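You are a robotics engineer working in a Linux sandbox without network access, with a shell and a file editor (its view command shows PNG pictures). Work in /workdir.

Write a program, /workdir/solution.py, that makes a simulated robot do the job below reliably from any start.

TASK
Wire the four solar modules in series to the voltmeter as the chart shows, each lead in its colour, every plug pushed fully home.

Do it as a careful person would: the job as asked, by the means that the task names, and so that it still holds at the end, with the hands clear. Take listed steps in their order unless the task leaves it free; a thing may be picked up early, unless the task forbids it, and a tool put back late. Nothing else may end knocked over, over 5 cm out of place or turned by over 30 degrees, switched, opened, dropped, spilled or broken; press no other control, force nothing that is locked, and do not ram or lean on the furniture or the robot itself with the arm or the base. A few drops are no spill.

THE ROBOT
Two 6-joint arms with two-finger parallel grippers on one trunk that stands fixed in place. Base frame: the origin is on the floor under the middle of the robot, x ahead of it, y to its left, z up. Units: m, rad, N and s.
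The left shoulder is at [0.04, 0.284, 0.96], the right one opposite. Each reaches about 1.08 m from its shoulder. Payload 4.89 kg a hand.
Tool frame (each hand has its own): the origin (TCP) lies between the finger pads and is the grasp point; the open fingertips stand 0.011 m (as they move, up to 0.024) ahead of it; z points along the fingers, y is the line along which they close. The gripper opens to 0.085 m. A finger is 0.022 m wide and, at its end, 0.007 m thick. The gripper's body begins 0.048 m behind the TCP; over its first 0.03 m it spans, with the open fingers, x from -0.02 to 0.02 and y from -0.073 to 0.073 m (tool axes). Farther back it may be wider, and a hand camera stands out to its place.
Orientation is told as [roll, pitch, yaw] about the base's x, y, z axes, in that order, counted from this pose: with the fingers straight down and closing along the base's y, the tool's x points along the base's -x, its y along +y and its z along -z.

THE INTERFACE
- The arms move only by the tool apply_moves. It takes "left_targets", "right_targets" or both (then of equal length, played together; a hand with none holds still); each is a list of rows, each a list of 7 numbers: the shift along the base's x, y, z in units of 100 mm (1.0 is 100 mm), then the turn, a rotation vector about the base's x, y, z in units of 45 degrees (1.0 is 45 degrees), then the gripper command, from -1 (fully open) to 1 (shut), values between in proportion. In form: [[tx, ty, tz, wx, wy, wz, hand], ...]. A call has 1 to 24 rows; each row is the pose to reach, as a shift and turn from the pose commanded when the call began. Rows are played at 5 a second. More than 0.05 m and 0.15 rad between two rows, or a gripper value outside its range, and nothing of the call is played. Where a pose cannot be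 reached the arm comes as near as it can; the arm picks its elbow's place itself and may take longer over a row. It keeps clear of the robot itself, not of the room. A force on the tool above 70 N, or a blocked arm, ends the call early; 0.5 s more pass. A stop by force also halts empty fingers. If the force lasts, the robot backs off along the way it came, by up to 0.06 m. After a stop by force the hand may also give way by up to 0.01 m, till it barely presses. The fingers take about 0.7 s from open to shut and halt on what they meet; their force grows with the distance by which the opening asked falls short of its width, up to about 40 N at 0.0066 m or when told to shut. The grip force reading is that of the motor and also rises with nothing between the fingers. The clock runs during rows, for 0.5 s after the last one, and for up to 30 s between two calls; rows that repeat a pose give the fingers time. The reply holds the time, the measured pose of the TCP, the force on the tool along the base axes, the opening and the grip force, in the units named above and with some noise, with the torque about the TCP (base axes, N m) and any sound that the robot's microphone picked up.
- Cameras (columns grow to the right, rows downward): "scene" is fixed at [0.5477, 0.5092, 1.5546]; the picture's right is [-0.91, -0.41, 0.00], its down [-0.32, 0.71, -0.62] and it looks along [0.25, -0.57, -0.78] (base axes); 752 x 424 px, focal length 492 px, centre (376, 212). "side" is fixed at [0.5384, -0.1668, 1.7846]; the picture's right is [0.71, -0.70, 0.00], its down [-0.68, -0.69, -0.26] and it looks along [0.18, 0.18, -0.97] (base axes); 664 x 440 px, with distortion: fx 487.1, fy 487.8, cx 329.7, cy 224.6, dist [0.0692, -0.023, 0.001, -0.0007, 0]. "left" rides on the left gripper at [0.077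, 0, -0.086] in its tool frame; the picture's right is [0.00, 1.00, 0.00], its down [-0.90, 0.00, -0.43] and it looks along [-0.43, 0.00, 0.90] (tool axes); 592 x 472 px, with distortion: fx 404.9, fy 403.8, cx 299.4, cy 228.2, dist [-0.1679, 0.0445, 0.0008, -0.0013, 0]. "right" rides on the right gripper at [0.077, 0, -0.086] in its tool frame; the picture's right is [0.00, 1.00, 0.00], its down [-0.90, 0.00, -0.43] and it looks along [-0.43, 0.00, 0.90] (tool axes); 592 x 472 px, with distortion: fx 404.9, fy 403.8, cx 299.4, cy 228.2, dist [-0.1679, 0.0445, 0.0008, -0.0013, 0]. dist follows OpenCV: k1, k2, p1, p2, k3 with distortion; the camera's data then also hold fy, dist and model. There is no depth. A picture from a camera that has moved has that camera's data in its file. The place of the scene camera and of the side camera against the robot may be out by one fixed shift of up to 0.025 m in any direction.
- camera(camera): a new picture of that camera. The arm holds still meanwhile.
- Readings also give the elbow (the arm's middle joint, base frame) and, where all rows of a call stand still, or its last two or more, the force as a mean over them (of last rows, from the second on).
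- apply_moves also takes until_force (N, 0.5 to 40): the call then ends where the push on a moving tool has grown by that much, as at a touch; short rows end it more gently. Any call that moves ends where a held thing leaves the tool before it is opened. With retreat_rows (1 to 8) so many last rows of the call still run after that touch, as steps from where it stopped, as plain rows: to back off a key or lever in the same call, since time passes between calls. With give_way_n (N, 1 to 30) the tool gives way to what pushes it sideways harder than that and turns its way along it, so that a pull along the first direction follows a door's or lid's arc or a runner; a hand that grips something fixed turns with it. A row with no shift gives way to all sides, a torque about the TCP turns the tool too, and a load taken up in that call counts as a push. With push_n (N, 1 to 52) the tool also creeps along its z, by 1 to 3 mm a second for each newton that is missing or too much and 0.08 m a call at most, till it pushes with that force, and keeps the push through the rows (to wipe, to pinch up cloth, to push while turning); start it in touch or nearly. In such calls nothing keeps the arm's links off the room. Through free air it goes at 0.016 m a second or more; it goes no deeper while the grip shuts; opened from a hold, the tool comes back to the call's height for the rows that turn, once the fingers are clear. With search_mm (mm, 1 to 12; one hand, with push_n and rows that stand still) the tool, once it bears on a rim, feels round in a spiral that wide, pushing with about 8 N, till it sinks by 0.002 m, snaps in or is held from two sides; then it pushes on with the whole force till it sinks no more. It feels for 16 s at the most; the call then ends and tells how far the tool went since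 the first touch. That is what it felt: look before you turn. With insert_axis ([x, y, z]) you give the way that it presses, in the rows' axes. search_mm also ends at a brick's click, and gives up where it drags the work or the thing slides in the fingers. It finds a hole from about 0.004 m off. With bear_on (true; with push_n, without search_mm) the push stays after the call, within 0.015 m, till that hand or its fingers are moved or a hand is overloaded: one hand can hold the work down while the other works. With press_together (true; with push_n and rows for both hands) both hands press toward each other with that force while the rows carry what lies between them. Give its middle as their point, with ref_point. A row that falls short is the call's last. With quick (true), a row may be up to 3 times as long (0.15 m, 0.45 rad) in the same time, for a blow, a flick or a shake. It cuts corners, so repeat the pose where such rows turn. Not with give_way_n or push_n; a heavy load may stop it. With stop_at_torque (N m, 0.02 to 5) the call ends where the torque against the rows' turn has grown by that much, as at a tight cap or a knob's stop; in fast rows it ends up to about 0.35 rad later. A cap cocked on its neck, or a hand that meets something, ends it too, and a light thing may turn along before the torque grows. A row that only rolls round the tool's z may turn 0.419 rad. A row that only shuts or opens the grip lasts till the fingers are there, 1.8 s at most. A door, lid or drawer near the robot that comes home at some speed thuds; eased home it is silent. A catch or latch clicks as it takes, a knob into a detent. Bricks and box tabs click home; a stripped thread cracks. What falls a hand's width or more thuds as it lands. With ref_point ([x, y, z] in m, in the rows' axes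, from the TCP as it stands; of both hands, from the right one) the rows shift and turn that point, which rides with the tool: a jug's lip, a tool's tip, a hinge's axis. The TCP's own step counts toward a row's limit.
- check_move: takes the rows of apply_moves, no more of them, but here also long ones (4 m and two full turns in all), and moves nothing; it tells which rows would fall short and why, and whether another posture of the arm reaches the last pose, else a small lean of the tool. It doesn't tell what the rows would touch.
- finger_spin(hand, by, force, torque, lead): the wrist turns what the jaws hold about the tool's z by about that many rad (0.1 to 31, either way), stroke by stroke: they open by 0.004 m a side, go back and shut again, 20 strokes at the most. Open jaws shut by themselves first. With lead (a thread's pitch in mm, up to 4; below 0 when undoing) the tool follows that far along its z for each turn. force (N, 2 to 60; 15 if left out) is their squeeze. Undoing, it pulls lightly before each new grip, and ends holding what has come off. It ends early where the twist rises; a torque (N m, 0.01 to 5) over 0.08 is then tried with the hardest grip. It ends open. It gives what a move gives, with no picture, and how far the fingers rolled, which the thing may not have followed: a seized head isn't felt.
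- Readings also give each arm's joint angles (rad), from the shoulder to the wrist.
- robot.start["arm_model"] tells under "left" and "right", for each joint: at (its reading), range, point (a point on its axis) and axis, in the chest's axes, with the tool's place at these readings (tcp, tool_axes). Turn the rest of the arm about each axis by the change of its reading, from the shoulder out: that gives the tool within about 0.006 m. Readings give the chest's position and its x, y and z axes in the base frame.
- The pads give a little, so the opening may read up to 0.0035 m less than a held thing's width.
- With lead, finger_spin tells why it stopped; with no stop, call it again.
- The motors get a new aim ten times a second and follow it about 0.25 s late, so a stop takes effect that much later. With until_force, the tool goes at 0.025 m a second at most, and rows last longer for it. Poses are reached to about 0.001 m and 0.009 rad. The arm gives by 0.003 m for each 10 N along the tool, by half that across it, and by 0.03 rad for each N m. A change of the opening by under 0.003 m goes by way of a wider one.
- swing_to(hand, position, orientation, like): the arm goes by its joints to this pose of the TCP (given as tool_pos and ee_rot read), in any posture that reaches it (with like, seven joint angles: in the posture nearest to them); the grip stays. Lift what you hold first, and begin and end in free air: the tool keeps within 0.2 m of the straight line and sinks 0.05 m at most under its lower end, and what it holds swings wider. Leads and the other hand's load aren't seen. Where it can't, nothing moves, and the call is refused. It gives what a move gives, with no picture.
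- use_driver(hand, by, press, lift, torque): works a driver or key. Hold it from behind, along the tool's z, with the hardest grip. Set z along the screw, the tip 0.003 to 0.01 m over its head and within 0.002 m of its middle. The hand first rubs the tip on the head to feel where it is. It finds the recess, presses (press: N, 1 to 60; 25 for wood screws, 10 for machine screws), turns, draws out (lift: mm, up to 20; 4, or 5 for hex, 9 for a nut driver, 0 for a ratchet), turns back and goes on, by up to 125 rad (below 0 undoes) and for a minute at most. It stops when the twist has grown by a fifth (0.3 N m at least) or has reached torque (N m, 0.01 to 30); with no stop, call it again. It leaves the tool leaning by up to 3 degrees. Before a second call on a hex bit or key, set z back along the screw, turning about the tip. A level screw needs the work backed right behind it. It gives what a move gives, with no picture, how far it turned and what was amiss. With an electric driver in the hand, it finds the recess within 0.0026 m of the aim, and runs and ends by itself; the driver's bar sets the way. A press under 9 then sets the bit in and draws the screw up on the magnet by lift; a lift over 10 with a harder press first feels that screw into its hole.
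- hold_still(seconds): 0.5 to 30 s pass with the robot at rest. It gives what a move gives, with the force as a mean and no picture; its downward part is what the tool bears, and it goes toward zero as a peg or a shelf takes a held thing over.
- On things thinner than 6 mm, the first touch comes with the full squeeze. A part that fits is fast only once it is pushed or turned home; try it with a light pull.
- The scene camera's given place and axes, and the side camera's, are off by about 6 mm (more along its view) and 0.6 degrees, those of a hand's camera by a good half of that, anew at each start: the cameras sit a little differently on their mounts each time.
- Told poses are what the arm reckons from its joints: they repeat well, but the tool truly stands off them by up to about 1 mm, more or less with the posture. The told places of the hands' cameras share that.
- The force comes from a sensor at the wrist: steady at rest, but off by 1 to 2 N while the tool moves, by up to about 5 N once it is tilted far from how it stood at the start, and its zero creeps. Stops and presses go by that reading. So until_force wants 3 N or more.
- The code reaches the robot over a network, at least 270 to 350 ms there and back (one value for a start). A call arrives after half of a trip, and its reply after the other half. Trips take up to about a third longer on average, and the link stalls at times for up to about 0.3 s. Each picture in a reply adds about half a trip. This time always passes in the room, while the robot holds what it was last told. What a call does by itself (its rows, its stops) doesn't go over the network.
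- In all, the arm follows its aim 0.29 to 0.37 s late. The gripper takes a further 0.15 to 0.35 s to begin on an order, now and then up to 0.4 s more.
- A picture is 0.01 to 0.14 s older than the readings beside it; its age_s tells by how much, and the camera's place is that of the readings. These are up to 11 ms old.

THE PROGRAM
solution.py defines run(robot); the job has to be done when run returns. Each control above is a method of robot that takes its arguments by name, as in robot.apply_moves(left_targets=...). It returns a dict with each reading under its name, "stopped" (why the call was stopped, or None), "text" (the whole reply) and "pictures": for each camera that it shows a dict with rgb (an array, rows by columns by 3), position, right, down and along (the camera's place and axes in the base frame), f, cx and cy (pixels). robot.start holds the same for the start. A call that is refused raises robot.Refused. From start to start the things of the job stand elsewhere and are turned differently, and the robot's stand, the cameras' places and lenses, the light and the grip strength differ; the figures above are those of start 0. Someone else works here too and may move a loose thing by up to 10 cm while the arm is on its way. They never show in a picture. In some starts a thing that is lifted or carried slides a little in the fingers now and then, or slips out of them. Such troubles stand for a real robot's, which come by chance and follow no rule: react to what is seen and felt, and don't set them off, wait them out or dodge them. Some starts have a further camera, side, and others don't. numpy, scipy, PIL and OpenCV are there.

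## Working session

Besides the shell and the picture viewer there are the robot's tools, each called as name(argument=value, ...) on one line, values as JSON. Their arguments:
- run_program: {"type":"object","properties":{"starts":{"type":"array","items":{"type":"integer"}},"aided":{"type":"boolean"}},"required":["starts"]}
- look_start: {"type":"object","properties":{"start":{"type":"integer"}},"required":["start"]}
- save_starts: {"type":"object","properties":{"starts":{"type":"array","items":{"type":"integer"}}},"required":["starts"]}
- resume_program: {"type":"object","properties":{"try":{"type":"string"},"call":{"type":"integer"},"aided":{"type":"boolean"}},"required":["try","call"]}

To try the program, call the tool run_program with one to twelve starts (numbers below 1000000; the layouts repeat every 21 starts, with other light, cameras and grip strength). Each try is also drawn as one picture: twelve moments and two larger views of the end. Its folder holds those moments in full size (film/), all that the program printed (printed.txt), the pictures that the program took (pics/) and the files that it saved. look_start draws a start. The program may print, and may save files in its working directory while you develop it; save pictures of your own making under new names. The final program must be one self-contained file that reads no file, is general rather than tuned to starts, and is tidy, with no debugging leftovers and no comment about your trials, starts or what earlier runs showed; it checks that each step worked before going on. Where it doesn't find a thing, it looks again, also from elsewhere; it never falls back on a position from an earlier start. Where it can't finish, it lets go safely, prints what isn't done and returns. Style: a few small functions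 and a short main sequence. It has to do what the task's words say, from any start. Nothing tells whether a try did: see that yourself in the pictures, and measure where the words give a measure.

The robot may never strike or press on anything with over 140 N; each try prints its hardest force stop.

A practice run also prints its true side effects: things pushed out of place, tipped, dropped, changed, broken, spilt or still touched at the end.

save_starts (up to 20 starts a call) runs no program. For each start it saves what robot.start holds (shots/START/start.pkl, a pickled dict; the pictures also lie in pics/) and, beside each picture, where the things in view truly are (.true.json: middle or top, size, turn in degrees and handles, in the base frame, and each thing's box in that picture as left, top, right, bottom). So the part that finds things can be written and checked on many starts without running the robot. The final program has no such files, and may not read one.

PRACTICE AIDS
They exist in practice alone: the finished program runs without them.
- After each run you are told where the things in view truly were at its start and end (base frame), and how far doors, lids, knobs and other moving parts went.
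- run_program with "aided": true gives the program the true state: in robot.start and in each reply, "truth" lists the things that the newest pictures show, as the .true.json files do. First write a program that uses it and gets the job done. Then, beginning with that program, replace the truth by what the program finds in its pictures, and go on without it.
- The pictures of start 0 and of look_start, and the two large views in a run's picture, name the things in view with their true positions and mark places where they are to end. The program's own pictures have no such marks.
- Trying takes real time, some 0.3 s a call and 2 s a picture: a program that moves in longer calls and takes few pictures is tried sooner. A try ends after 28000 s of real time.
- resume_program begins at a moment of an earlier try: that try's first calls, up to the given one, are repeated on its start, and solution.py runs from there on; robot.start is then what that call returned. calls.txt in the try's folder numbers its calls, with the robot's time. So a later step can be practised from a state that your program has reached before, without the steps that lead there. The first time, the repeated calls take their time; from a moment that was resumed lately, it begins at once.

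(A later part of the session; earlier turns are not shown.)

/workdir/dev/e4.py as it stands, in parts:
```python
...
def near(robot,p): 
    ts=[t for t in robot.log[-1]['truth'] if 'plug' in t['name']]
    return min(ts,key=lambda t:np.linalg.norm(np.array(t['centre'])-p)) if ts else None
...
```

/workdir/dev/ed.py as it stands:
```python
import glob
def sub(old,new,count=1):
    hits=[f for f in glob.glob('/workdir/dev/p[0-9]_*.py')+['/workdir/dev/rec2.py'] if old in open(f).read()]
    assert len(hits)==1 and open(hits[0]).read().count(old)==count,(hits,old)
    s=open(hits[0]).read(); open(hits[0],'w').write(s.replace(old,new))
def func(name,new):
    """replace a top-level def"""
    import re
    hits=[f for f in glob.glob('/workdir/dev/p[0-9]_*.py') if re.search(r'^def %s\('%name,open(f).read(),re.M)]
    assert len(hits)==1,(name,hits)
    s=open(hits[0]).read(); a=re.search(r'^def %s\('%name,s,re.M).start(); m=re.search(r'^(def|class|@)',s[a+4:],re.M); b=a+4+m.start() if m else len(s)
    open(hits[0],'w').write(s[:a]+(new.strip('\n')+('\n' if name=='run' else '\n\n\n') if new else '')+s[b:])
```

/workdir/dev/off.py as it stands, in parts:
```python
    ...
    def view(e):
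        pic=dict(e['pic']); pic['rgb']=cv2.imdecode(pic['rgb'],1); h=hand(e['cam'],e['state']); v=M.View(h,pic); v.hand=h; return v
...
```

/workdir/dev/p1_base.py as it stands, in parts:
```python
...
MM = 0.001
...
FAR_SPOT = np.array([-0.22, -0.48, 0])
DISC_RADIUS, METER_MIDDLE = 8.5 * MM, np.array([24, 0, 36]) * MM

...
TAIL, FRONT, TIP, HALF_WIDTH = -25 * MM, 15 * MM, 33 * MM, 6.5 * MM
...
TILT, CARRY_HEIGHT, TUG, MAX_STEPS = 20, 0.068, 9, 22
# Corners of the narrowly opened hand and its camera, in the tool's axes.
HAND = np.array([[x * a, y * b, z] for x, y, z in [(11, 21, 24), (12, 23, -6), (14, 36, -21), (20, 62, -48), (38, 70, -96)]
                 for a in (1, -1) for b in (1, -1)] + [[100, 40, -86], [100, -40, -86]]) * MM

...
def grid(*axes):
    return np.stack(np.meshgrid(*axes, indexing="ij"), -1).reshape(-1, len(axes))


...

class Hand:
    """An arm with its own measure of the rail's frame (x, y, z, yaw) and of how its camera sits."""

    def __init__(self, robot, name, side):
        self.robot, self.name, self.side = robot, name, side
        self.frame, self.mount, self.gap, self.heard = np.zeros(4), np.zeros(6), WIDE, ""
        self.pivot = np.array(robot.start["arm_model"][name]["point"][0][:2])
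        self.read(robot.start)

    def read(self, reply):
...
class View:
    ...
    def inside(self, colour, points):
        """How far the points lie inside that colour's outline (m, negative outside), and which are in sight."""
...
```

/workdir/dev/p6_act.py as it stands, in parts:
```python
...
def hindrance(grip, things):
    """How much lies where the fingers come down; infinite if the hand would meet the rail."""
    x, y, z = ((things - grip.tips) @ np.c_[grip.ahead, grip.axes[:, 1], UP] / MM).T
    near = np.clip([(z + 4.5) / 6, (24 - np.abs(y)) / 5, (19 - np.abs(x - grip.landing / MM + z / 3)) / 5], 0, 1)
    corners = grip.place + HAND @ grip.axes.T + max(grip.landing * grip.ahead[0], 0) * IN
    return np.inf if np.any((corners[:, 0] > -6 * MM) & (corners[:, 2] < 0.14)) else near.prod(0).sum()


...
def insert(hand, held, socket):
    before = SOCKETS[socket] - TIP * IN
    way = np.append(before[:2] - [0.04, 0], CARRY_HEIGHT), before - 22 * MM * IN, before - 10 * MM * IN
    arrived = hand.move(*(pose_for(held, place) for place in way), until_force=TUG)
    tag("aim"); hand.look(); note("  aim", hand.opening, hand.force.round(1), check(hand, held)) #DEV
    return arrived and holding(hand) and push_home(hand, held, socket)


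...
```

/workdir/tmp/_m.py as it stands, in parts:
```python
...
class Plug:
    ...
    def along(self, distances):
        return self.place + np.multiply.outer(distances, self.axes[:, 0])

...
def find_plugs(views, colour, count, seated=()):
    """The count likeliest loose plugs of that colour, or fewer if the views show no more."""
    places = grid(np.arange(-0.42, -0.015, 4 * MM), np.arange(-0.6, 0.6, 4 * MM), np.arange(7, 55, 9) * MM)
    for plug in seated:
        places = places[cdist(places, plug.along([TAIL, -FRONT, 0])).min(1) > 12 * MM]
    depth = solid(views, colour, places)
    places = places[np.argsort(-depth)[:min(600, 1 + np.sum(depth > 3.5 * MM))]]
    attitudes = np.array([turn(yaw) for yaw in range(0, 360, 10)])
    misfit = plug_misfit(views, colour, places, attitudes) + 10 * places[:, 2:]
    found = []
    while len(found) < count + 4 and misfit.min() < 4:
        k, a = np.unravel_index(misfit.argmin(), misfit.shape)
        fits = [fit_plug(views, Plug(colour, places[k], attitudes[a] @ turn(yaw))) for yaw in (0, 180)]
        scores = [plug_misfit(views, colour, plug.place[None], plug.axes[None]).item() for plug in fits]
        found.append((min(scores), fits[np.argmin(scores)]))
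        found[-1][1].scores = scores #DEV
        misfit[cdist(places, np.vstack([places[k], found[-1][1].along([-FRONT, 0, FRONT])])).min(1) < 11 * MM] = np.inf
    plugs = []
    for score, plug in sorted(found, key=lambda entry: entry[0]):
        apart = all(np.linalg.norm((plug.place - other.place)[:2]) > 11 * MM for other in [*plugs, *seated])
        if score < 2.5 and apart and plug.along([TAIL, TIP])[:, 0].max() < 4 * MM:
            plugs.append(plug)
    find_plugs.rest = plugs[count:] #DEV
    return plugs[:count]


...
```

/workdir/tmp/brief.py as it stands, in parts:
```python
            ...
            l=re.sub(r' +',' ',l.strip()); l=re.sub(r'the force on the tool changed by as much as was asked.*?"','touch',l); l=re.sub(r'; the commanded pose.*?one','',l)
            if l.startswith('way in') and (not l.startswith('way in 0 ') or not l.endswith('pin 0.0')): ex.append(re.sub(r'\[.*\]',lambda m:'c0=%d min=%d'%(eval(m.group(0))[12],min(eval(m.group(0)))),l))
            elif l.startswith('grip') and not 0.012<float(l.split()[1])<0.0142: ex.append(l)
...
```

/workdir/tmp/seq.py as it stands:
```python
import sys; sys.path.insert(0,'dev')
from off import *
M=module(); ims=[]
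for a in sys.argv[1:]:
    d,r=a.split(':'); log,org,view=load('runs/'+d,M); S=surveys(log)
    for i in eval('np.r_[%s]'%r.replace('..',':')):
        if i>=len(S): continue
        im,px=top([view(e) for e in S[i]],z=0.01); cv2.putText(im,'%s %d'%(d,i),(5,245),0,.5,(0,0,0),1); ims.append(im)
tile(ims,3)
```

run_program(starts=[14,35,9,10,11,13,17,19,20], aided=true)

```text
start 14: the program ran to its end; ended at 686 s after 224 calls; force stops 0; side effects: none; picture: runs/009_start14/film.png
truly, at the start (base frame, m): red lead middle [0.652, 0.332, 0.743]; red plug middle [0.775, 0.364, 0.746], turned -94.0 degrees; red plug middle [0.77, 0.284, 0.746], turned -94.0 degrees; yellow lead middle [0.622, 0.041, 0.744]; yellow plug middle [0.745, 0.081, 0.746], turned -91.0 degrees; yellow plug middle [0.742, 0.003, 0.747], turned -88.0 degrees; yellow lead middle [0.698, 0.098, 0.743]; yellow plug middle [0.815, 0.16, 0.746], turned -80.0 degrees; yellow plug middle [0.819, 0.081, 0.746], turned -78.0 degrees; yellow lead middle [0.716, 0.009, 0.744]; yellow plug middle [0.839, -0.017, 0.746], turned -117.0 degrees; yellow plug middle [0.803, -0.086, 0.746], turned -121.0 degrees; black lead middle [0.675, -0.348, 0.743]; black plug middle [0.774, -0.268, 0.746], turned -69.0 degrees; black plug middle [0.802, -0.342, 0.746], turned -69.0 degrees
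truly, at the end (base frame, m): red lead middle [0.794, 0.176, 0.772]; red plug middle [0.886, 0.05, 0.782], turned -90.0 degrees; red plug middle [0.886, 0.304, 0.782], turned -90.0 degrees; yellow lead middle [0.775, 0.022, 0.76]; yellow plug middle [0.886, 0.116, 0.782], turned -90.0 degrees; yellow plug middle [0.886, -0.077, 0.782], turned -90.0 degrees; yellow lead middle [0.789, 0.157, 0.763]; yellow plug middle [0.886, 0.243, 0.782], turned -89.0 degrees; yellow plug middle [0.886, 0.177, 0.782], turned -90.0 degrees; yellow lead middle [0.774, -0.14, 0.761]; yellow plug middle [0.886, -0.137, 0.782], turned -90.0 degrees; yellow plug middle [0.886, -0.204, 0.782], turned -90.0 degrees; black lead middle [0.792, -0.141, 0.772]; black plug middle [0.886, -0.264, 0.782], turned -90.0 degrees; black plug middle [0.886, -0.01, 0.782], turned -90.0 degrees

start 35: the program ran to its end; ended at 677 s after 224 calls; force stops 0; side effects: none; picture: runs/009_start35/film.png
truly, at the start (base frame, m): red lead middle [0.652, 0.332, 0.743]; red plug middle [0.775, 0.364, 0.746], turned -94.0 degrees; red plug middle [0.77, 0.284, 0.746], turned -94.0 degrees; yellow lead middle [0.622, 0.041, 0.744]; yellow plug middle [0.745, 0.081, 0.746], turned -91.0 degrees; yellow plug middle [0.742, 0.003, 0.747], turned -88.0 degrees; yellow lead middle [0.698, 0.098, 0.743]; yellow plug middle [0.815, 0.16, 0.746], turned -80.0 degrees; yellow plug middle [0.819, 0.081, 0.746], turned -78.0 degrees; yellow lead middle [0.716, 0.009, 0.744]; yellow plug middle [0.839, -0.017, 0.746], turned -117.0 degrees; yellow plug middle [0.803, -0.086, 0.746], turned -121.0 degrees; black lead middle [0.675, -0.348, 0.743]; black plug middle [0.774, -0.268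, 0.746], turned -69.0 degrees; black plug middle [0.802, -0.342, 0.746], turned -69.0 degrees
truly, at the end (base frame, m): red lead middle [0.795, 0.176, 0.771]; red plug middle [0.886, 0.05, 0.782], turned -90.0 degrees; red plug middle [0.886, 0.304, 0.782], turned -90.0 degrees; yellow lead middle [0.775, 0.023, 0.76]; yellow plug middle [0.886, 0.117, 0.782], turned -90.0 degrees; yellow plug middle [0.886, -0.077, 0.782], turned -90.0 degrees; yellow lead middle [0.788, 0.16, 0.763]; yellow plug middle [0.886, 0.244, 0.782], turned -90.0 degrees; yellow plug middle [0.886, 0.177, 0.782], turned -90.0 degrees; yellow lead middle [0.773, -0.142, 0.761]; yellow plug middle [0.886, -0.137, 0.782], turned -90.0 degrees; yellow plug middle [0.886, -0.204, 0.782], turned -90.0 degrees; black lead middle [0.791, -0.141, 0.773]; black plug middle [0.886, -0.264, 0.782], turned -90.0 degrees; black plug middle [0.886, -0.01, 0.782], turned -90.0 degrees

start 9: the program ran to its end; ended at 568 s after 194 calls; force stops 0; side effects: none; picture: runs/009_start9/film.png
truly, at the start (base frame, m): red lead middle [0.725, 0.236, 0.743]; red plug middle [0.799, 0.34, 0.746], turned -55.0 degrees; red plug middle [0.846, 0.275, 0.746], turned -54.0 degrees; yellow lead middle [0.688, 0.187, 0.744]; yellow plug middle [0.813, 0.156, 0.747], turned -121.0 degrees; yellow plug middle [0.773, 0.093, 0.746], turned -121.0 degrees; yellow lead middle [0.718, 0.061, 0.743]; yellow plug middle [0.844, 0.036, 0.746], turned -120.0 degrees; yellow plug middle [0.804, -0.034, 0.746], turned -120.0 degrees; yellow lead middle [0.6, -0.111, 0.742]; yellow plug middle [0.709, -0.046, 0.746], turned -77.0 degrees; yellow plug middle [0.727, -0.124, 0.746], turned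 -77.0 degrees; black lead middle [0.611, -0.356, 0.742]; black plug middle [0.714, -0.279, 0.746], turned -71.0 degrees; black plug middle [0.739, -0.355, 0.746], turned -71.0 degrees
truly, at the end (base frame, m): red lead middle [0.795, 0.13, 0.769]; red plug middle [0.886, 0.0, 0.782], turned -90.0 degrees; red plug middle [0.886, 0.254, 0.782], turned -90.0 degrees; yellow lead middle [0.776, 0.124, 0.762]; yellow plug middle [0.886, 0.194, 0.782], turned -90.0 degrees; yellow plug middle [0.886, 0.127, 0.782], turned -90.0 degrees; yellow lead middle [0.774, -0.031, 0.761]; yellow plug middle [0.886, 0.067, 0.782], turned -90.0 degrees; yellow plug middle [0.886, -0.127, 0.782], turned -90.0 degrees; yellow lead middle [0.783, -0.188, 0.762]; yellow plug middle [0.886, -0.187, 0.782], turned -90.0 degrees; yellow plug middle [0.886, -0.254, 0.782], turned -90.0 degrees; black lead middle [0.792, -0.184, 0.767]; black plug middle [0.886, -0.314, 0.782], turned -90.0 degrees; black plug middle [0.886, -0.06, 0.782], turned -90.0 degrees

start 10: the program ran to its end; ended at 587 s after 209 calls; force stops 0; side effects: none; picture: runs/009_start10/film.png
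truly, at the start (base frame, m): red lead middle [0.681, 0.18, 0.743]; red plug middle [0.756, 0.283, 0.746], turned -54.0 degrees; red plug middle [0.803, 0.218, 0.746], turned -54.0 degrees; yellow lead middle [0.693, 0.074, 0.743]; yellow plug middle [0.808, 0.129, 0.746], turned -83.0 degrees; yellow plug middle [0.818, 0.049, 0.746], turned -83.0 degrees; yellow lead middle [0.724, -0.098, 0.743]; yellow plug middle [0.812, -0.005, 0.746], turned -62.0 degrees; yellow plug middle [0.85, -0.075, 0.746], turned -62.0 degrees; yellow lead middle [0.685, -0.216, 0.743]; yellow plug middle [0.797, -0.152, 0.746], turned -79.0 degrees; yellow plug middle [0.812, -0.231, 0.746], turned -79.0 degrees; black lead middle [0.633, -0.337, 0.743]; black plug middle [0.748, -0.282, 0.746], turned -83.0 degrees; black plug middle [0.758, -0.361, 0.746], turned -83.0 degrees
truly, at the end (base frame, m): red lead middle [0.791, 0.123, 0.766]; red plug middle [0.886, 0.0, 0.782], turned -90.0 degrees; red plug middle [0.886, 0.254, 0.782], turned -90.0 degrees; yellow lead middle [0.783, 0.124, 0.764]; yellow plug middle [0.886, 0.194, 0.782], turned -90.0 degrees; yellow plug middle [0.886, 0.127, 0.782], turned -90.0 degrees; yellow lead middle [0.774, -0.03, 0.761]; yellow plug middle [0.886, 0.067, 0.782], turned -90.0 degrees; yellow plug middle [0.886, -0.127, 0.782], turned -90.0 degrees; yellow lead middle [0.772, -0.194, 0.761]; yellow plug middle [0.886, -0.187, 0.782], turned -90.0 degrees; yellow plug middle [0.886, -0.254, 0.782], turned -90.0 degrees; black lead middle [0.791, -0.192, 0.773]; black plug middle [0.886, -0.314, 0.782], turned -90.0 degrees; black plug middle [0.886, -0.06, 0.782], turned -90.0 degrees

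start 11: the program ran to its end; ended at 614 s after 209 calls; force stops 0; side effects: none; picture: runs/009_start11/film.png
truly, at the start (base frame, m): red lead middle [0.611, 0.16, 0.742]; red plug middle [0.736, 0.185, 0.746], turned -97.0 degrees; red plug middle [0.727, 0.106, 0.746], turned -97.0 degrees; yellow lead middle [0.737, 0.072, 0.744]; yellow plug middle [0.843, 0.134, 0.746], turned -73.0 degrees; yellow plug middle [0.866, 0.057, 0.746], turned -73.0 degrees; yellow lead middle [0.719, -0.028, 0.743]; yellow plug middle [0.846, -0.008, 0.746], turned -99.0 degrees; yellow plug middle [0.833, -0.087, 0.746], turned -99.0 degrees; yellow lead middle [0.708, -0.168, 0.743]; yellow plug middle [0.833, -0.14, 0.746], turned -95.0 degrees; yellow plug middle [0.825, -0.22, 0.746], turned -95.0 degrees; black lead middle [0.653, -0.346, 0.743]; black plug middle [0.769, -0.293, 0.746], turned -84.0 degrees; black plug middle [0.778, -0.372, 0.746], turned -84.0 degrees
truly, at the end (base frame, m): red lead middle [0.794, 0.122, 0.772]; red plug middle [0.886, 0.0, 0.782], turned -90.0 degrees; red plug middle [0.886, 0.254, 0.782], turned -90.0 degrees; yellow lead middle [0.769, 0.168, 0.761]; yellow plug middle [0.886, 0.194, 0.782], turned -90.0 degrees; yellow plug middle [0.886, 0.127, 0.782], turned -90.0 degrees; yellow lead middle [0.774, -0.03, 0.761]; yellow plug middle [0.886, 0.067, 0.782], turned -90.0 degrees; yellow plug middle [0.886, -0.127, 0.782], turned -90.0 degrees; yellow lead middle [0.772, -0.194, 0.761]; yellow plug middle [0.886, -0.187, 0.782], turned -90.0 degrees; yellow plug middle [0.886, -0.254, 0.782], turned -90.0 degrees; black lead middle [0.791, -0.192, 0.773]; black plug middle [0.886, -0.314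, 0.782], turned -90.0 degrees; black plug middle [0.886, -0.06, 0.782], turned -90.0 degrees

start 13: the program ran to its end; ended at 577 s after 209 calls; force stops 0; side effects: none; picture: runs/009_start13/film.png
truly, at the start (base frame, m): red lead middle [0.631, 0.274, 0.744]; red plug middle [0.761, 0.284, 0.746], turned -105.0 degrees; red plug middle [0.734, 0.201, 0.746], turned -102.0 degrees; yellow lead middle [0.694, 0.197, 0.743]; yellow plug middle [0.822, 0.195, 0.746], turned -110.0 degrees; yellow plug middle [0.796, 0.119, 0.746], turned -110.0 degrees; yellow lead middle [0.706, 0.016, 0.743]; yellow plug middle [0.83, -0.013, 0.746], turned -121.0 degrees; yellow plug middle [0.789, -0.081, 0.746], turned -121.0 degrees; yellow lead middle [0.69, -0.212, 0.743]; yellow plug middle [0.814, -0.179, 0.746], turned -94.0 degrees; yellow plug middle [0.809, -0.259, 0.746], turned -94.0 degrees; black lead middle [0.686, -0.318, 0.743]; black plug middle [0.813, -0.326, 0.746], turned -112.0 degrees; black plug middle [0.783, -0.4, 0.746], turned -112.0 degrees
truly, at the end (base frame, m): red lead middle [0.794, 0.126, 0.772]; red plug middle [0.886, 0.0, 0.782], turned -90.0 degrees; red plug middle [0.886, 0.254, 0.782], turned -90.0 degrees; yellow lead middle [0.768, 0.159, 0.759]; yellow plug middle [0.886, 0.194, 0.782], turned -90.0 degrees; yellow plug middle [0.886, 0.127, 0.782], turned -90.0 degrees; yellow lead middle [0.774, -0.03, 0.761]; yellow plug middle [0.886, 0.067, 0.782], turned -90.0 degrees; yellow plug middle [0.886, -0.127, 0.782], turned -90.0 degrees; yellow lead middle [0.776, -0.184, 0.762]; yellow plug middle [0.886, -0.187, 0.782], turned -90.0 degrees; yellow plug middle [0.886, -0.254, 0.782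], turned -90.0 degrees; black lead middle [0.796, -0.19, 0.769]; black plug middle [0.886, -0.314, 0.782], turned -90.0 degrees; black plug middle [0.886, -0.06, 0.782], turned -90.0 degrees

start 17: the program ran to its end; ended at 614 s after 215 calls; force stops 0; side effects: none; picture: runs/009_start17/film.png
truly, at the start (base frame, m): red lead middle [0.728, 0.208, 0.743]; red plug middle [0.822, 0.294, 0.746], turned -66.0 degrees; red plug middle [0.855, 0.221, 0.746], turned -66.0 degrees; yellow lead middle [0.695, 0.053, 0.743]; yellow plug middle [0.781, 0.149, 0.746], turned -57.0 degrees; yellow plug middle [0.819, 0.079, 0.746], turned -62.0 degrees; yellow lead middle [0.671, -0.069, 0.743]; yellow plug middle [0.792, -0.018, 0.746], turned -82.0 degrees; yellow plug middle [0.791, -0.095, 0.746], turned -88.0 degrees; yellow lead middle [0.684, -0.204, 0.743]; yellow plug middle [0.795, -0.14, 0.746], turned -78.0 degrees; yellow plug middle [0.811, -0.218, 0.746], turned -78.0 degrees; black lead middle [0.754, -0.447, 0.743]; black plug middle [0.835, -0.348, 0.746], turned -57.0 degrees; black plug middle [0.878, -0.415, 0.746], turned -57.0 degrees
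truly, at the end (base frame, m): red lead middle [0.789, 0.132, 0.774]; red plug middle [0.886, 0.0, 0.782], turned -90.0 degrees; red plug middle [0.886, 0.254, 0.782], turned -90.0 degrees; yellow lead middle [0.77, 0.139, 0.76]; yellow plug middle [0.886, 0.194, 0.782], turned -90.0 degrees; yellow plug middle [0.886, 0.127, 0.782], turned -90.0 degrees; yellow lead middle [0.774, -0.03, 0.761]; yellow plug middle [0.886, 0.067, 0.782], turned -90.0 degrees; yellow plug middle [0.886, -0.127, 0.782], turned -90.0 degrees; yellow lead middle [0.767, -0.224, 0.762]; yellow plug middle [0.886, -0.187, 0.782], turned -90.0 degrees; yellow plug middle [0.886, -0.254, 0.782], turned -90.0 degrees; black lead middle [0.764, -0.371, 0.752]; black plug middle [0.886, -0.314, 0.782], turned -90.0 degrees; black plug middle [0.88, -0.417, 0.746], turned -82.0 degrees
Not done: the black lead from V- to 4-.

start 19: the program ran to its end; ended at 762 s after 274 calls; force stops 0; side effects: none; picture: runs/009_start19/film.png
truly, at the start (base frame, m): red lead middle [0.757, 0.373, 0.743]; red plug middle [0.883, 0.355, 0.746], turned -116.0 degrees; red plug middle [0.847, 0.284, 0.746], turned -116.0 degrees; yellow lead middle [0.727, 0.235, 0.743]; yellow plug middle [0.854, 0.218, 0.746], turned -116.0 degrees; yellow plug middle [0.819, 0.146, 0.746], turned -116.0 degrees; yellow lead middle [0.723, 0.041, 0.743]; yellow plug middle [0.838, 0.097, 0.746], turned -82.0 degrees; yellow plug middle [0.848, 0.018, 0.746], turned -82.0 degrees; yellow lead middle [0.638, -0.046, 0.743]; yellow plug middle [0.765, -0.035, 0.746], turned -103.0 degrees; yellow plug middle [0.747, -0.113, 0.746], turned -103.0 degrees; black lead middle [0.687, -0.305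, 0.743]; black plug middle [0.807, -0.261, 0.746], turned -88.0 degrees; black plug middle [0.809, -0.341, 0.746], turned -88.0 degrees
truly, at the end (base frame, m): red lead middle [0.766, 0.306, 0.752]; red plug middle [0.885, 0.357, 0.746], turned -90.0 degrees; red plug middle [0.886, 0.254, 0.782], turned -90.0 degrees; yellow lead middle [0.767, 0.156, 0.761]; yellow plug middle [0.886, 0.194, 0.782], turned -90.0 degrees; yellow plug middle [0.886, 0.127, 0.782], turned -90.0 degrees; yellow lead middle [0.774, -0.031, 0.761]; yellow plug middle [0.886, 0.067, 0.782], turned -90.0 degrees; yellow plug middle [0.886, -0.127, 0.782], turned -90.0 degrees; yellow lead middle [0.772, -0.193, 0.761]; yellow plug middle [0.886, -0.187, 0.782], turned -90.0 degrees; yellow plug middle [0.886, -0.254, 0.782], turned -90.0 degrees; black lead middle [0.792, -0.192, 0.77]; black plug middle [0.886, -0.314, 0.782], turned -90.0 degrees; black plug middle [0.886, -0.06, 0.782], turned -90.0 degrees
Not done: the red lead from 1+ to V+.

start 20: the program ran to its end; ended at 627 s after 224 calls; force stops 0; side effects: none; picture: runs/009_start20/film.png
truly, at the start (base frame, m): red lead middle [0.632, 0.292, 0.743]; red plug middle [0.758, 0.272, 0.746], turned -117.0 degrees; red plug middle [0.721, 0.202, 0.747], turned -117.0 degrees; yellow lead middle [0.715, 0.213, 0.743]; yellow plug middle [0.84, 0.189, 0.746], turned -119.0 degrees; yellow plug middle [0.802, 0.119, 0.746], turned -119.0 degrees; yellow lead middle [0.737, -0.006, 0.743]; yellow plug middle [0.864, 0.015, 0.746], turned -99.0 degrees; yellow plug middle [0.851, -0.064, 0.746], turned -99.0 degrees; yellow lead middle [0.704, -0.165, 0.743]; yellow plug middle [0.831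, -0.149, 0.746], turned -101.0 degrees; yellow plug middle [0.816, -0.228, 0.746], turned -101.0 degrees; black lead middle [0.728, -0.304, 0.743]; black plug middle [0.85, -0.268, 0.746], turned -92.0 degrees; black plug middle [0.848, -0.348, 0.746], turned -92.0 degrees
truly, at the end (base frame, m): red lead middle [0.794, 0.127, 0.773]; red plug middle [0.886, 0.0, 0.782], turned -90.0 degrees; red plug middle [0.886, 0.254, 0.782], turned -90.0 degrees; yellow lead middle [0.768, 0.16, 0.759]; yellow plug middle [0.886, 0.194, 0.782], turned -90.0 degrees; yellow plug middle [0.886, 0.127, 0.782], turned -90.0 degrees; yellow lead middle [0.774, -0.031, 0.761]; yellow plug middle [0.886, 0.067, 0.782], turned -90.0 degrees; yellow plug middle [0.886, -0.127, 0.782], turned -90.0 degrees; yellow lead middle [0.77, -0.198, 0.761]; yellow plug middle [0.886, -0.187, 0.782], turned -90.0 degrees; yellow plug middle [0.886, -0.254, 0.782], turned -90.0 degrees; black lead middle [0.79, -0.191, 0.776]; black plug middle [0.886, -0.314, 0.782], turned -90.0 degrees; black plug middle [0.886, -0.06, 0.782], turned -90.0 degrees
```

```bash
cd /workdir && sed -i "s/not l.endswith('pin 0.0')/not l.endswith(' 0.0')/" tmp/brief.py && python tmp/brief.py 009_start14 009_start35 009_start9 009_start10 009_start11 009_start13 009_start17 009_start19 009_start20 | cut -c1-170
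```

```text
== 009_start14
STEP 4 call 92 yellow [-107, -88, 7] yaw -60 pitch -0  -> 4+ ASIDE DRAW  
      left at yellow [-220.1, -480.1, 6.5] yaw 0 pitch 0 0.0127 
      !!WRONG red [-106.1, 363.6, 7.7] yaw 23 pitch -13 true red [-105.5, 362.6, 6.3] yaw 21 pitch 0
STEP 5 call 107 yellow [-131, -201, 6] yaw -50 pitch -3  -> 3+ ASIDE  
      left at yellow [-95.3, -60.4, 6.5] yaw 0 pitch 0 0.0127 
      !!WRONG red [-105.8, 363.7, 6.9] yaw 22 pitch -13 true red [-105.5, 362.6, 6.3] yaw 21 pitch 0
STEP 7 call 139 yellow [-206, -440, 4] yaw -59 pitch -1  -> 4+   
      !!WRONG black [-75.1, -378.8, 1.9] yaw -26 pitch -7 true black [-77.4, -379.2, 6.3] yaw -26 pitch -0
STEP 8 call 156 yellow [-94, -61, 6] yaw -7 pitch -2  -> 3+   
      !!WRONG red [-106.1, 363.5, 7.6] yaw 23 pitch -13 true red [-105.5, 362.6, 6.3] yaw 21 pitch 0
   plain 0:1+ 1:4- 2:1- 3:2+ 6:3- 9:2- 10:V+ 11:V- 12:None
== 009_start35
STEP 4 call 92 yellow [-109, -88, 7] yaw -61 pitch 3  -> 4+ ASIDE DRAW  
      left at yellow [-220.0, -480.0, 6.5] yaw 0 pitch 0 0.0129 
      pairing [78.3 89.2]
STEP 5 call 107 yellow [-142, -191, 7] yaw -54 pitch -1  -> 3+ ASIDE  
      left at yellow [-79.5, -70.0, 6.5] yaw 0 pitch 0 0.0129 
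      pairing [73.9 76.7] 
      !!WRONG yellow [-216.7, -467.1, 40.2] yaw -42 pitch -25 true yellow [-215.1, -480.8, 7.1] yaw -34 pitch -1 
      !!PAIR yellow [-79.7, -70.9, 7.5] yaw -3 pitch -1 yellow [-216.7, -467.1, 40.2] yaw -42 pitch -25
STEP 9 call 173 yellow [-70, 105, 7] yaw 25 pitch -2  -> 2-   
      way in 15 left 1.6
   plain 0:1+ 1:4- 2:1- 3:2+ 6:3- 7:4+ 8:3+ 10:V+ 11:V- 12:None
== 009_start9
STEP 1 call 41 black [-186, -250, 4] yaw 19 pitch 5  -> 4-   
      !!WRONG black [-124.7, -365.4, 0.8] yaw -34 pitch -1 true black [-127.1, -365.8, 6.3] yaw -34 pitch -0
STEP 2 call 58 yellow [-93, 193, 7] yaw -40 pitch -0  -> 1-   
      !!WRONG black [-125.4, -365.4, 1.3] yaw -34 pitch -5 true black [-127.1, -365.8, 6.3] yaw -34 pitch -0 
      !!WRONG red [-101.0, 370.0, 7.9] yaw 30 pitch -14 true red [-100.3, 370.0, 6.3] yaw 30 pitch 0
STEP 3 call 75 yellow [-127, 125, 6] yaw -32 pitch 3  -> 2+   
      way in 0 left 0.6 
      !!WRONG black [-125.5, -365.1, 1.5] yaw -34 pitch -5 true black [-127.1, -365.8, 6.3] yaw -34 pitch -0
STEP 4 call 92 yellow [-173, -94, 6] yaw 13 pitch -1  -> 4+   
      !!WRONG black [-125.0, -365.8, 0.7] yaw -34 pitch -1 true black [-127.1, -365.8, 6.3] yaw -34 pitch -0
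STEP 5 call 109 yellow [-187, -16, 7] yaw 67 pitch -0  -> 3-   
      !!WRONG black [-124.9, -365.7, 0.5] yaw -34 pitch -1 true black [-127.1, -365.7, 6.3] yaw -35 pitch -0
STEP 6 call 126 yellow [-96, -1, 6] yaw -30 pitch -0  -> 3+   
      !!WRONG black [-124.9, -365.7, 0.8] yaw -35 pitch -3 true black [-127.1, -365.7, 6.3] yaw -35 pitch -0
STEP 8 call 160 red [-101, 370, 7] yaw 30 pitch -10  -> V+   
      !!WRONG black [-125.2, -365.3, 1.4] yaw -34 pitch -6 true black [-127.1, -365.7, 6.3] yaw -35 pitch -0
   plain 0:1+ 7:2- 9:V- 10:None
== 009_start10
STEP 0 call 24 red [-143, 310, 5] yaw 36 pitch 4  -> V+ ASIDE  
      left at red [-139.6, 350.0, 6.5] yaw 0 pitch 0 0.0127
STEP 6 call 124 yellow [-103, -121, 7] yaw 17 pitch -1  -> 3-   
      !!WRONG red [-123.8, 371.7, 6.0] yaw 36 pitch -13 true red [-124.0, 371.6, 6.3] yaw 36 pitch 0
   plain 1:1+ 2:4- 3:1- 4:2+ 5:4+ 7:2- 8:3+ 9:V+ 10:V- 11:None
== 009_start11
STEP 0 call 24 red [-165, 216, 6] yaw -7 pitch 0  -> V+ ASIDE  
      left at red [-170.0, 349.7, 6.5] yaw 0 pitch 0 0.0129
STEP 1 call 39 red [-176, 131, 5] yaw -30 pitch 1  -> 1+   
      way in 0 left 1.5 
      !!WRONG red [-153.8, 377.9, 9.4] yaw 41 pitch -13 true red [-152.8, 378.4, 6.3] yaw 41 pitch 0
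STEP 3 call 73 yellow [-50, 174, 6] yaw -22 pitch 2  -> 1-   
      !!WRONG red [-151.8, 382.9, 9.2] yaw 47 pitch -15 true red [-150.5, 383.0, 6.3] yaw 48 pitch 0
   plain 2:4- 4:2+ 5:4+ 6:3- 7:2- 8:3+ 9:V+ 10:V- 11:None
== 009_start13
STEP 0 call 24 red [-141, 315, 6] yaw -15 pitch -1  -> V+ ASIDE  
      left at red [-139.6, 350.0, 6.5] yaw 0 pitch 0 0.0127
STEP 3 call 73 yellow [-79, 226, 6] yaw -20 pitch 0  -> 1-   
      !!WRONG red [-117.6, 375.9, 7.9] yaw 40 pitch -14 true red [-116.9, 376.4, 6.3] yaw 40 pitch 0
STEP 4 call 90 yellow [-100, 145, 6] yaw -9 pitch -3  -> 2+   
      !!WRONG red [-118.5, 372.2, 10.5] yaw 55 pitch -13 true red [-117.0, 372.6, 6.3] yaw 57 pitch 0
STEP 5 call 107 yellow [-92, -228, 6] yaw -4 pitch -3  -> 4+   
      !!WRONG red [-117.7, 372.7, 8.2] yaw 54 pitch -14 true red [-117.0, 372.6, 6.3] yaw 57 pitch 0
STEP 8 call 158 yellow [-111, -49, 6] yaw -33 pitch -0  -> 3+   
      !!WRONG red [-118.5, 371.7, 11.1] yaw 55 pitch -11 true red [-117.0, 372.6, 6.3] yaw 57 pitch 0
   plain 1:1+ 2:4- 6:3- 7:2- 9:V+ 10:V- 11:None
== 009_start17
STEP 0 call 24 red [-76, 323, 5] yaw 24 pitch -10  -> V+ ASIDE  
      left at red [-79.5, 349.9, 6.5] yaw 0 pitch 0 0.0127 
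      !!WRONG black [-44.3, -381.0, 47.9] yaw 24 pitch -19 true black [-22.2, -387.2, 6.3] yaw 33 pitch 0
STEP 1 call 39 red [-43, 250, 6] yaw 8 pitch -4  -> 1+   
      !!WRONG black [-44.1, -380.6, 48.5] yaw 22 pitch -24 true black [-22.2, -387.2, 6.3] yaw 33 pitch 0
STEP 2 call 56 black [-66, -319, 5] yaw 31 pitch -4  -> 4-   
      !!WRONG black [-39.6, -381.0, 40.9] yaw -178 pitch 30 true black [-20.8, -387.6, 6.3] yaw 8 pitch 0
STEP 3 call 73 yellow [-118, 177, 7] yaw 31 pitch -5  -> 1-   
      !!WRONG black [-38.2, -381.2, 40.6] yaw 2 pitch -22 true black [-20.8, -387.6, 6.3] yaw 8 pitch 0
STEP 4 call 90 yellow [-74, 106, 6] yaw -10 pitch -1  -> 2+   
      !!WRONG black [-42.6, -380.0, 49.4] yaw 3 pitch -22 true black [-20.8, -387.6, 6.3] yaw 8 pitch 0
STEP 5 call 107 yellow [-89, -188, 6] yaw 11 pitch -1  -> 4+   
      !!WRONG black [-42.4, -379.8, 49.6] yaw 2 pitch -24 true black [-20.8, -387.6, 6.3] yaw 8 pitch 0
STEP 6 call 124 yellow [-104, -108, 7] yaw 21 pitch -2  -> 3-   
      !!WRONG black [-32.9, -382.9, 27.4] yaw 24 pitch 54 true black [-20.8, -387.6, 6.3] yaw 8 pitch 0
STEP 7 call 141 yellow [-109, 12, 7] yaw 8 pitch 1  -> 2-   
      !!WRONG black [-42.2, -379.7, 48.5] yaw 3 pitch -22 true black [-20.8, -387.6, 6.3] yaw 8 pitch 0
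STEP 8 call 158 yellow [-105, -67, 6] yaw -34 pitch 0  -> 3+   
      !!WRONG black [-39.8, -380.8, 41.5] yaw -179 pitch 30 true black [-20.8, -387.6, 6.3] yaw 8 pitch 0
STEP 9 call 175 red [-75, 351, 5] yaw 9 pitch -8  -> V+   
      aim 0.0127 [-0.6 0.4 -0.2] true-off [ 1.1 -1.3 -0.4] tip [ 1. -1.3 1.9] yaw 0 pitch 4 
      [call 183 t=533.2] ["stopped in row 10 (left hand): touch] 
      touched -0.3 [-1.5 0.6 -0.5] 
      [call 184 t=538.1] ['the left tool went since the first touch: [0.0078, 0.0004, 0.0006]', 'stopped in row 1 (left hand): it sank and bears again, or is held from tw
      !!WRONG black [-37.6, -380.8, 40.4] yaw 3 pitch -23 true black [-20.8, -387.6, 6.3] yaw 8 pitch 0
STEP 10 call 193 black [-37, -380, 40] yaw 3 pitch -23  -> V-   
      hover black [-37.9, -378.5, 40.1] yaw 6 pitch -23 1.0 
      missing ['black'] 
      missing ['black']
   plain 11:None
== 009_start19
STEP 0 call 24 red [-52, 316, 6] yaw -25 pitch -0  -> 1+   
      !!WRONG red [-27.5, 383.6, 31.8] yaw -4 pitch -21 true red [-16.7, 386.7, 6.3] yaw -10 pitch -0
STEP 1 call 41 black [-91, -310, 4] yaw 2 pitch -5  -> V- ASIDE  
      left at black [-94.8, -349.3, 6.5] yaw 0 pitch 0 0.0127 
      !!WRONG red [-36.5, 380.4, 49.0] yaw -5 pitch -23 true red [-16.7, 386.7, 6.3] yaw -10 pitch -0
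STEP 2 call 56 black [-94, -230, 4] yaw 3 pitch -3  -> 4-   
      !!WRONG red [-27.5, 384.0, 31.9] yaw -5 pitch -23 true red [-16.7, 386.7, 6.3] yaw -10 pitch -0
STEP 3 call 73 yellow [-63, 126, 7] yaw 7 pitch -1  -> 2- ASIDE  
      left at yellow [-94.5, 90.0, 6.5] yaw 0 pitch 0 0.0127 
      !!WRONG red [-28.1, 383.5, 32.6] yaw -3 pitch -22 true red [-16.7, 386.7, 6.3] yaw -10 pitch -0
STEP 4 call 88 yellow [-81, 178, 6] yaw -26 pitch -2  -> 2+   
      !!WRONG red [-36.8, 381.3, 50.8] yaw -4 pitch -25 true red [-16.7, 386.7, 6.3] yaw -10 pitch -0
STEP 5 call 105 yellow [-42, 250, 6] yaw -7 pitch -3  -> 1-   
      !!WRONG red [-27.1, 383.9, 30.9] yaw -3 pitch -20 true red [-16.8, 386.6, 6.3] yaw -9 pitch -0
STEP 6 call 122 yellow [-154, -81, 6] yaw -14 pitch -2  -> 4+   
      !!WRONG red [-36.7, 381.4, 50.5] yaw -4 pitch -25 true red [-16.8, 386.6, 6.3] yaw -9 pitch -0
STEP 7 call 139 yellow [-128, -4, 7] yaw 52 pitch 1  -> 3-   
      !!WRONG red [-36.1, 381.2, 50.6] yaw -3 pitch -28 true red [-16.8, 386.6, 6.3] yaw -9 pitch -0
STEP 8 call 156 yellow [-52, 47, 6] yaw 8 pitch -0  -> 3+   
      !!WRONG red [-36.6, 381.2, 49.9] yaw -1 pitch -26 true red [-16.8, 386.6, 6.3] yaw -9 pitch -0
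STEP 9 call 173 yellow [-83, 93, 6] yaw 31 pitch -1  -> 2-   
      !!WRONG red [-28.1, 383.8, 32.3] yaw -3 pitch -20 true red [-16.8, 386.6, 6.3] yaw -9 pitch -0
STEP 10 call 190 red [-28, 383, 32] yaw -3 pitch -20  -> V+   
      grip 0.0 [0.1 0.2 0.3] [-0.1 0.4 0.4] 
      missing ['red'] 
      missing ['red']
STEP 11 call 215 black [-83, -358, 3] yaw -13 pitch -5  -> V-   
      !!WRONG red [-37.2, 381.3, 50.5] yaw -4 pitch -23 true red [-16.8, 386.6, 6.3] yaw -9 pitch -0
STEP 12 call 232 red [-15, 284, 42] yaw 0 pitch 0 ('1+', False) -> 1+   
      draw back 
      [call 236 t=673.8] ['heard: pop'] 
      !!WRONG red [-27.7, 383.8, 32.0] yaw 2 pitch -19 true red [-15.8, 387.0, 6.3] yaw 0 pitch 0
STEP 13 call 249 red [-27, 383, 32] yaw 2 pitch -19  -> V+   
      way in 0 left 4.0 
      grip 0.0 [-0.1 0.1 -0.3] [0.1 0.7 0. ] 
      missing ['red'] 
      missing ['red']
   plain 14:None
== 009_start20
STEP 0 call 24 red [-142, 305, 6] yaw -27 pitch 1  -> V+ ASIDE  
      left at red [-139.5, 349.8, 6.5] yaw 0 pitch 0 0.013
STEP 2 call 56 black [-51, -316, 2] yaw -1 pitch -5  -> V- ASIDE  
      left at black [-79.5, -350.0, 6.5] yaw 0 pitch 0 0.013
   plain 1:1+ 3:4- 4:1- 5:2+ 6:4+ 7:3- 8:3+ 9:2- 10:V+ 11:V- 12:None
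```

```bash
cd /workdir && export OMP_NUM_THREADS=1 OPENBLAS_NUM_THREADS=1 && python tmp/seq.py 009_start14:3..9 009_start17:0,2,10 009_start19:0,2,10
```

```text
(no output)
```

View /workdir/tmp/m.png

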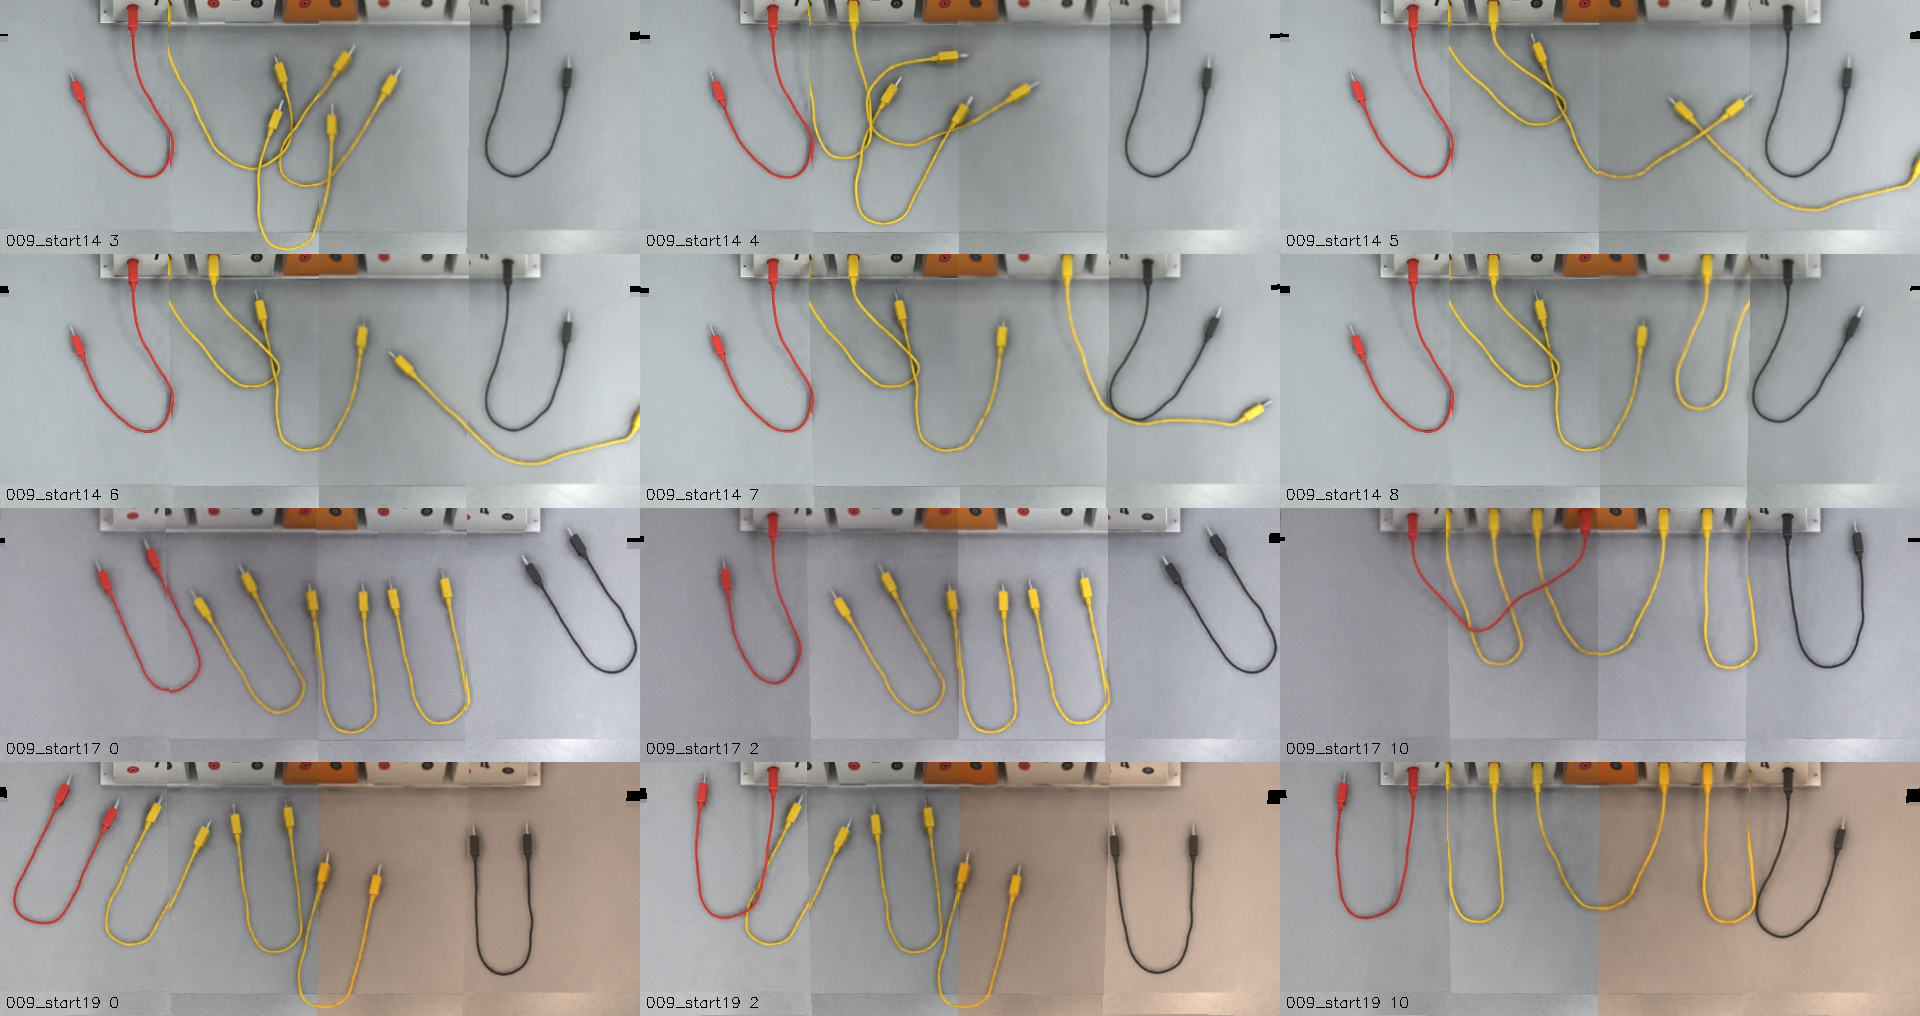

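```bash
cd /workdir && export OMP_NUM_THREADS=1 OPENBLAS_NUM_THREADS=1 && cat tmp/t_plugs.py tmp/t_grip.py && python - <<'E'
import sys; sys.path.insert(0,'dev')
from ed import *
sub("DISC_RADIUS, METER_MIDDLE = 8.5 * MM, np.array([24, 0, 36]) * MM","DISC_RADIUS, METER_MIDDLE, RAIL_END = 8.5 * MM, np.array([24, 0, 36]) * MM, 0.33")
sub('''# Corners of the narrowly opened hand and its camera, in the tool's axes.''','''# Points on the outline of the narrowly opened hand and its camera, in the tool's axes.''')
sub("for a in (1, -1) for b in (1, -1)] +","for a in (1, -1) for b in np.linspace(-1, 1, 9)] +")
sub('''class Hand:
''','''def at_rail(points, margin):
    return (points[..., 0] > -margin) & (np.abs(points[..., 1]) < RAIL_END + margin) & (points[..., 2] < 0.14)


class Hand:
''')
sub('''    return np.inf if np.any((corners[:, 0] > -6 * MM) & (corners[:, 2] < 0.14)) else near.prod(0).sum()''','''    return np.inf if at_rail(corners, 6 * MM).any() else near.prod(0).sum()''')
sub('''    places = grid(np.arange(-0.42, -0.015, 4 * MM), np.arange(-0.6, 0.6, 4 * MM), np.arange(7, 55, 9) * MM)
''','''    places = grid(np.arange(-0.42, 0.1, 4 * MM), np.arange(-0.6, 0.6, 4 * MM), np.arange(7, 55, 9) * MM)
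    places = places[~at_rail(places, 12 * MM)]
''')
sub('''        if score < 2.5 and apart and plug.along([TAIL, TIP])[:, 0].max() < 4 * MM:
''','''        certain = plug.place[2] < 2 * HALF_WIDTH or sum(view.inside(colour, plug.along([0]))[1] for view in views) > 1
        if score < 2.5 and apart and certain and not at_rail(plug.along([TAIL, TIP]), -4 * MM).any():
''')
E
```

```text
import sys; sys.path.insert(0,'dev')
from off import *
from multiprocessing import Pool
M=module(); cv2.setNumThreads(1)
def one(d):
    log,org,view=load(d,M); E=[]; msgs=[]
    for i,es in enumerate(surveys(log)):
        vs=[view(e) for e in es]; T=truth(es,org); t0=time.process_time()
        for c in('red','yellow','black'):
            tt=[t for t in T if t['colour']==c and not t['seated']]
            if not tt: continue
            ps=M.find_plugs(vs,c,len(tt))
            for p in M.find_plugs.rest: msgs.append((d,i,c,'rest',(p.place*1000).round(),np.round(p.scores,2)))
            for t in tt:
                p=min(ps,key=lambda p:np.linalg.norm(p.place-t['place']),default=None)
                if p is None or np.linalg.norm(p.place-t['place'])>0.006 or abs((p.yaw-t['yaw']+180)%360-180)>10: msgs.append((d,i,c,'MISS',(t['place']*1000).round(),t['yaw'],t['pitch'],p and ((p.place*1000).round(),round(p.yaw),np.round(p.scores,2)))); continue
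                E.append([c=='black',*(p.place-t['place'])*1000,p.yaw-t['yaw'],p.pitch-t['pitch'],min(p.scores),abs(p.scores[0]-p.scores[1]),time.process_time()-t0])
    return E,msgs
if __name__=='__main__':
    R=Pool(2).map(one,sorted(sum([glob.glob(a) for a in sys.argv[1:]],[])),1)
    for r in R:
        for m in r[1]: print(*m)
    E=np.array(sum([r[0] for r in R],[]))
    for b in(0,1): print((E[:,0]==b).sum()); print(np.percentile(E[E[:,0]==b,1:],[0,2,16,50,84,98,100],axis=0))
import sys; sys.path.insert(0,'dev')
from off import *
import cProfile,pstats
M=module()
for a in sys.argv[1:]:
    d,i=a.split(':'); log,org,view=load('runs/'+d,M); S=surveys(log); es=S[int(i)]; vs=[view(e) for e in es]; hands=[view.hand(c) for c in('left','right')]
    known=[tuple(M.Plug(p['colour'],p['place'],p['axes'],p['socket'],p['home']) for p in l) for l in es[-1]['leads']]
    pr=cProfile.Profile(); pr.enable()
    leads=sum([M.find_leads(vs,c,[l for l in known if l[0].colour==c]) for c in M.COLOURS],[]); pr.disable(); goals=M.assign(leads); p,aside=M.next_job(goals)
    g=M.choose_grip(hands,p,leads,[]); print(a,p.place*1000,round(p.yaw),goals[p],aside,g.on_wire,g.landing,round(g.cost,1),g.tips*1000,M.heading(g.ahead).round(),[M.free_spot(h,hands,p,goals[p],leads) for h in hands])
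if os.environ.get('P'): pstats.Stats(pr).sort_stats('tottime').print_stats(8)
```

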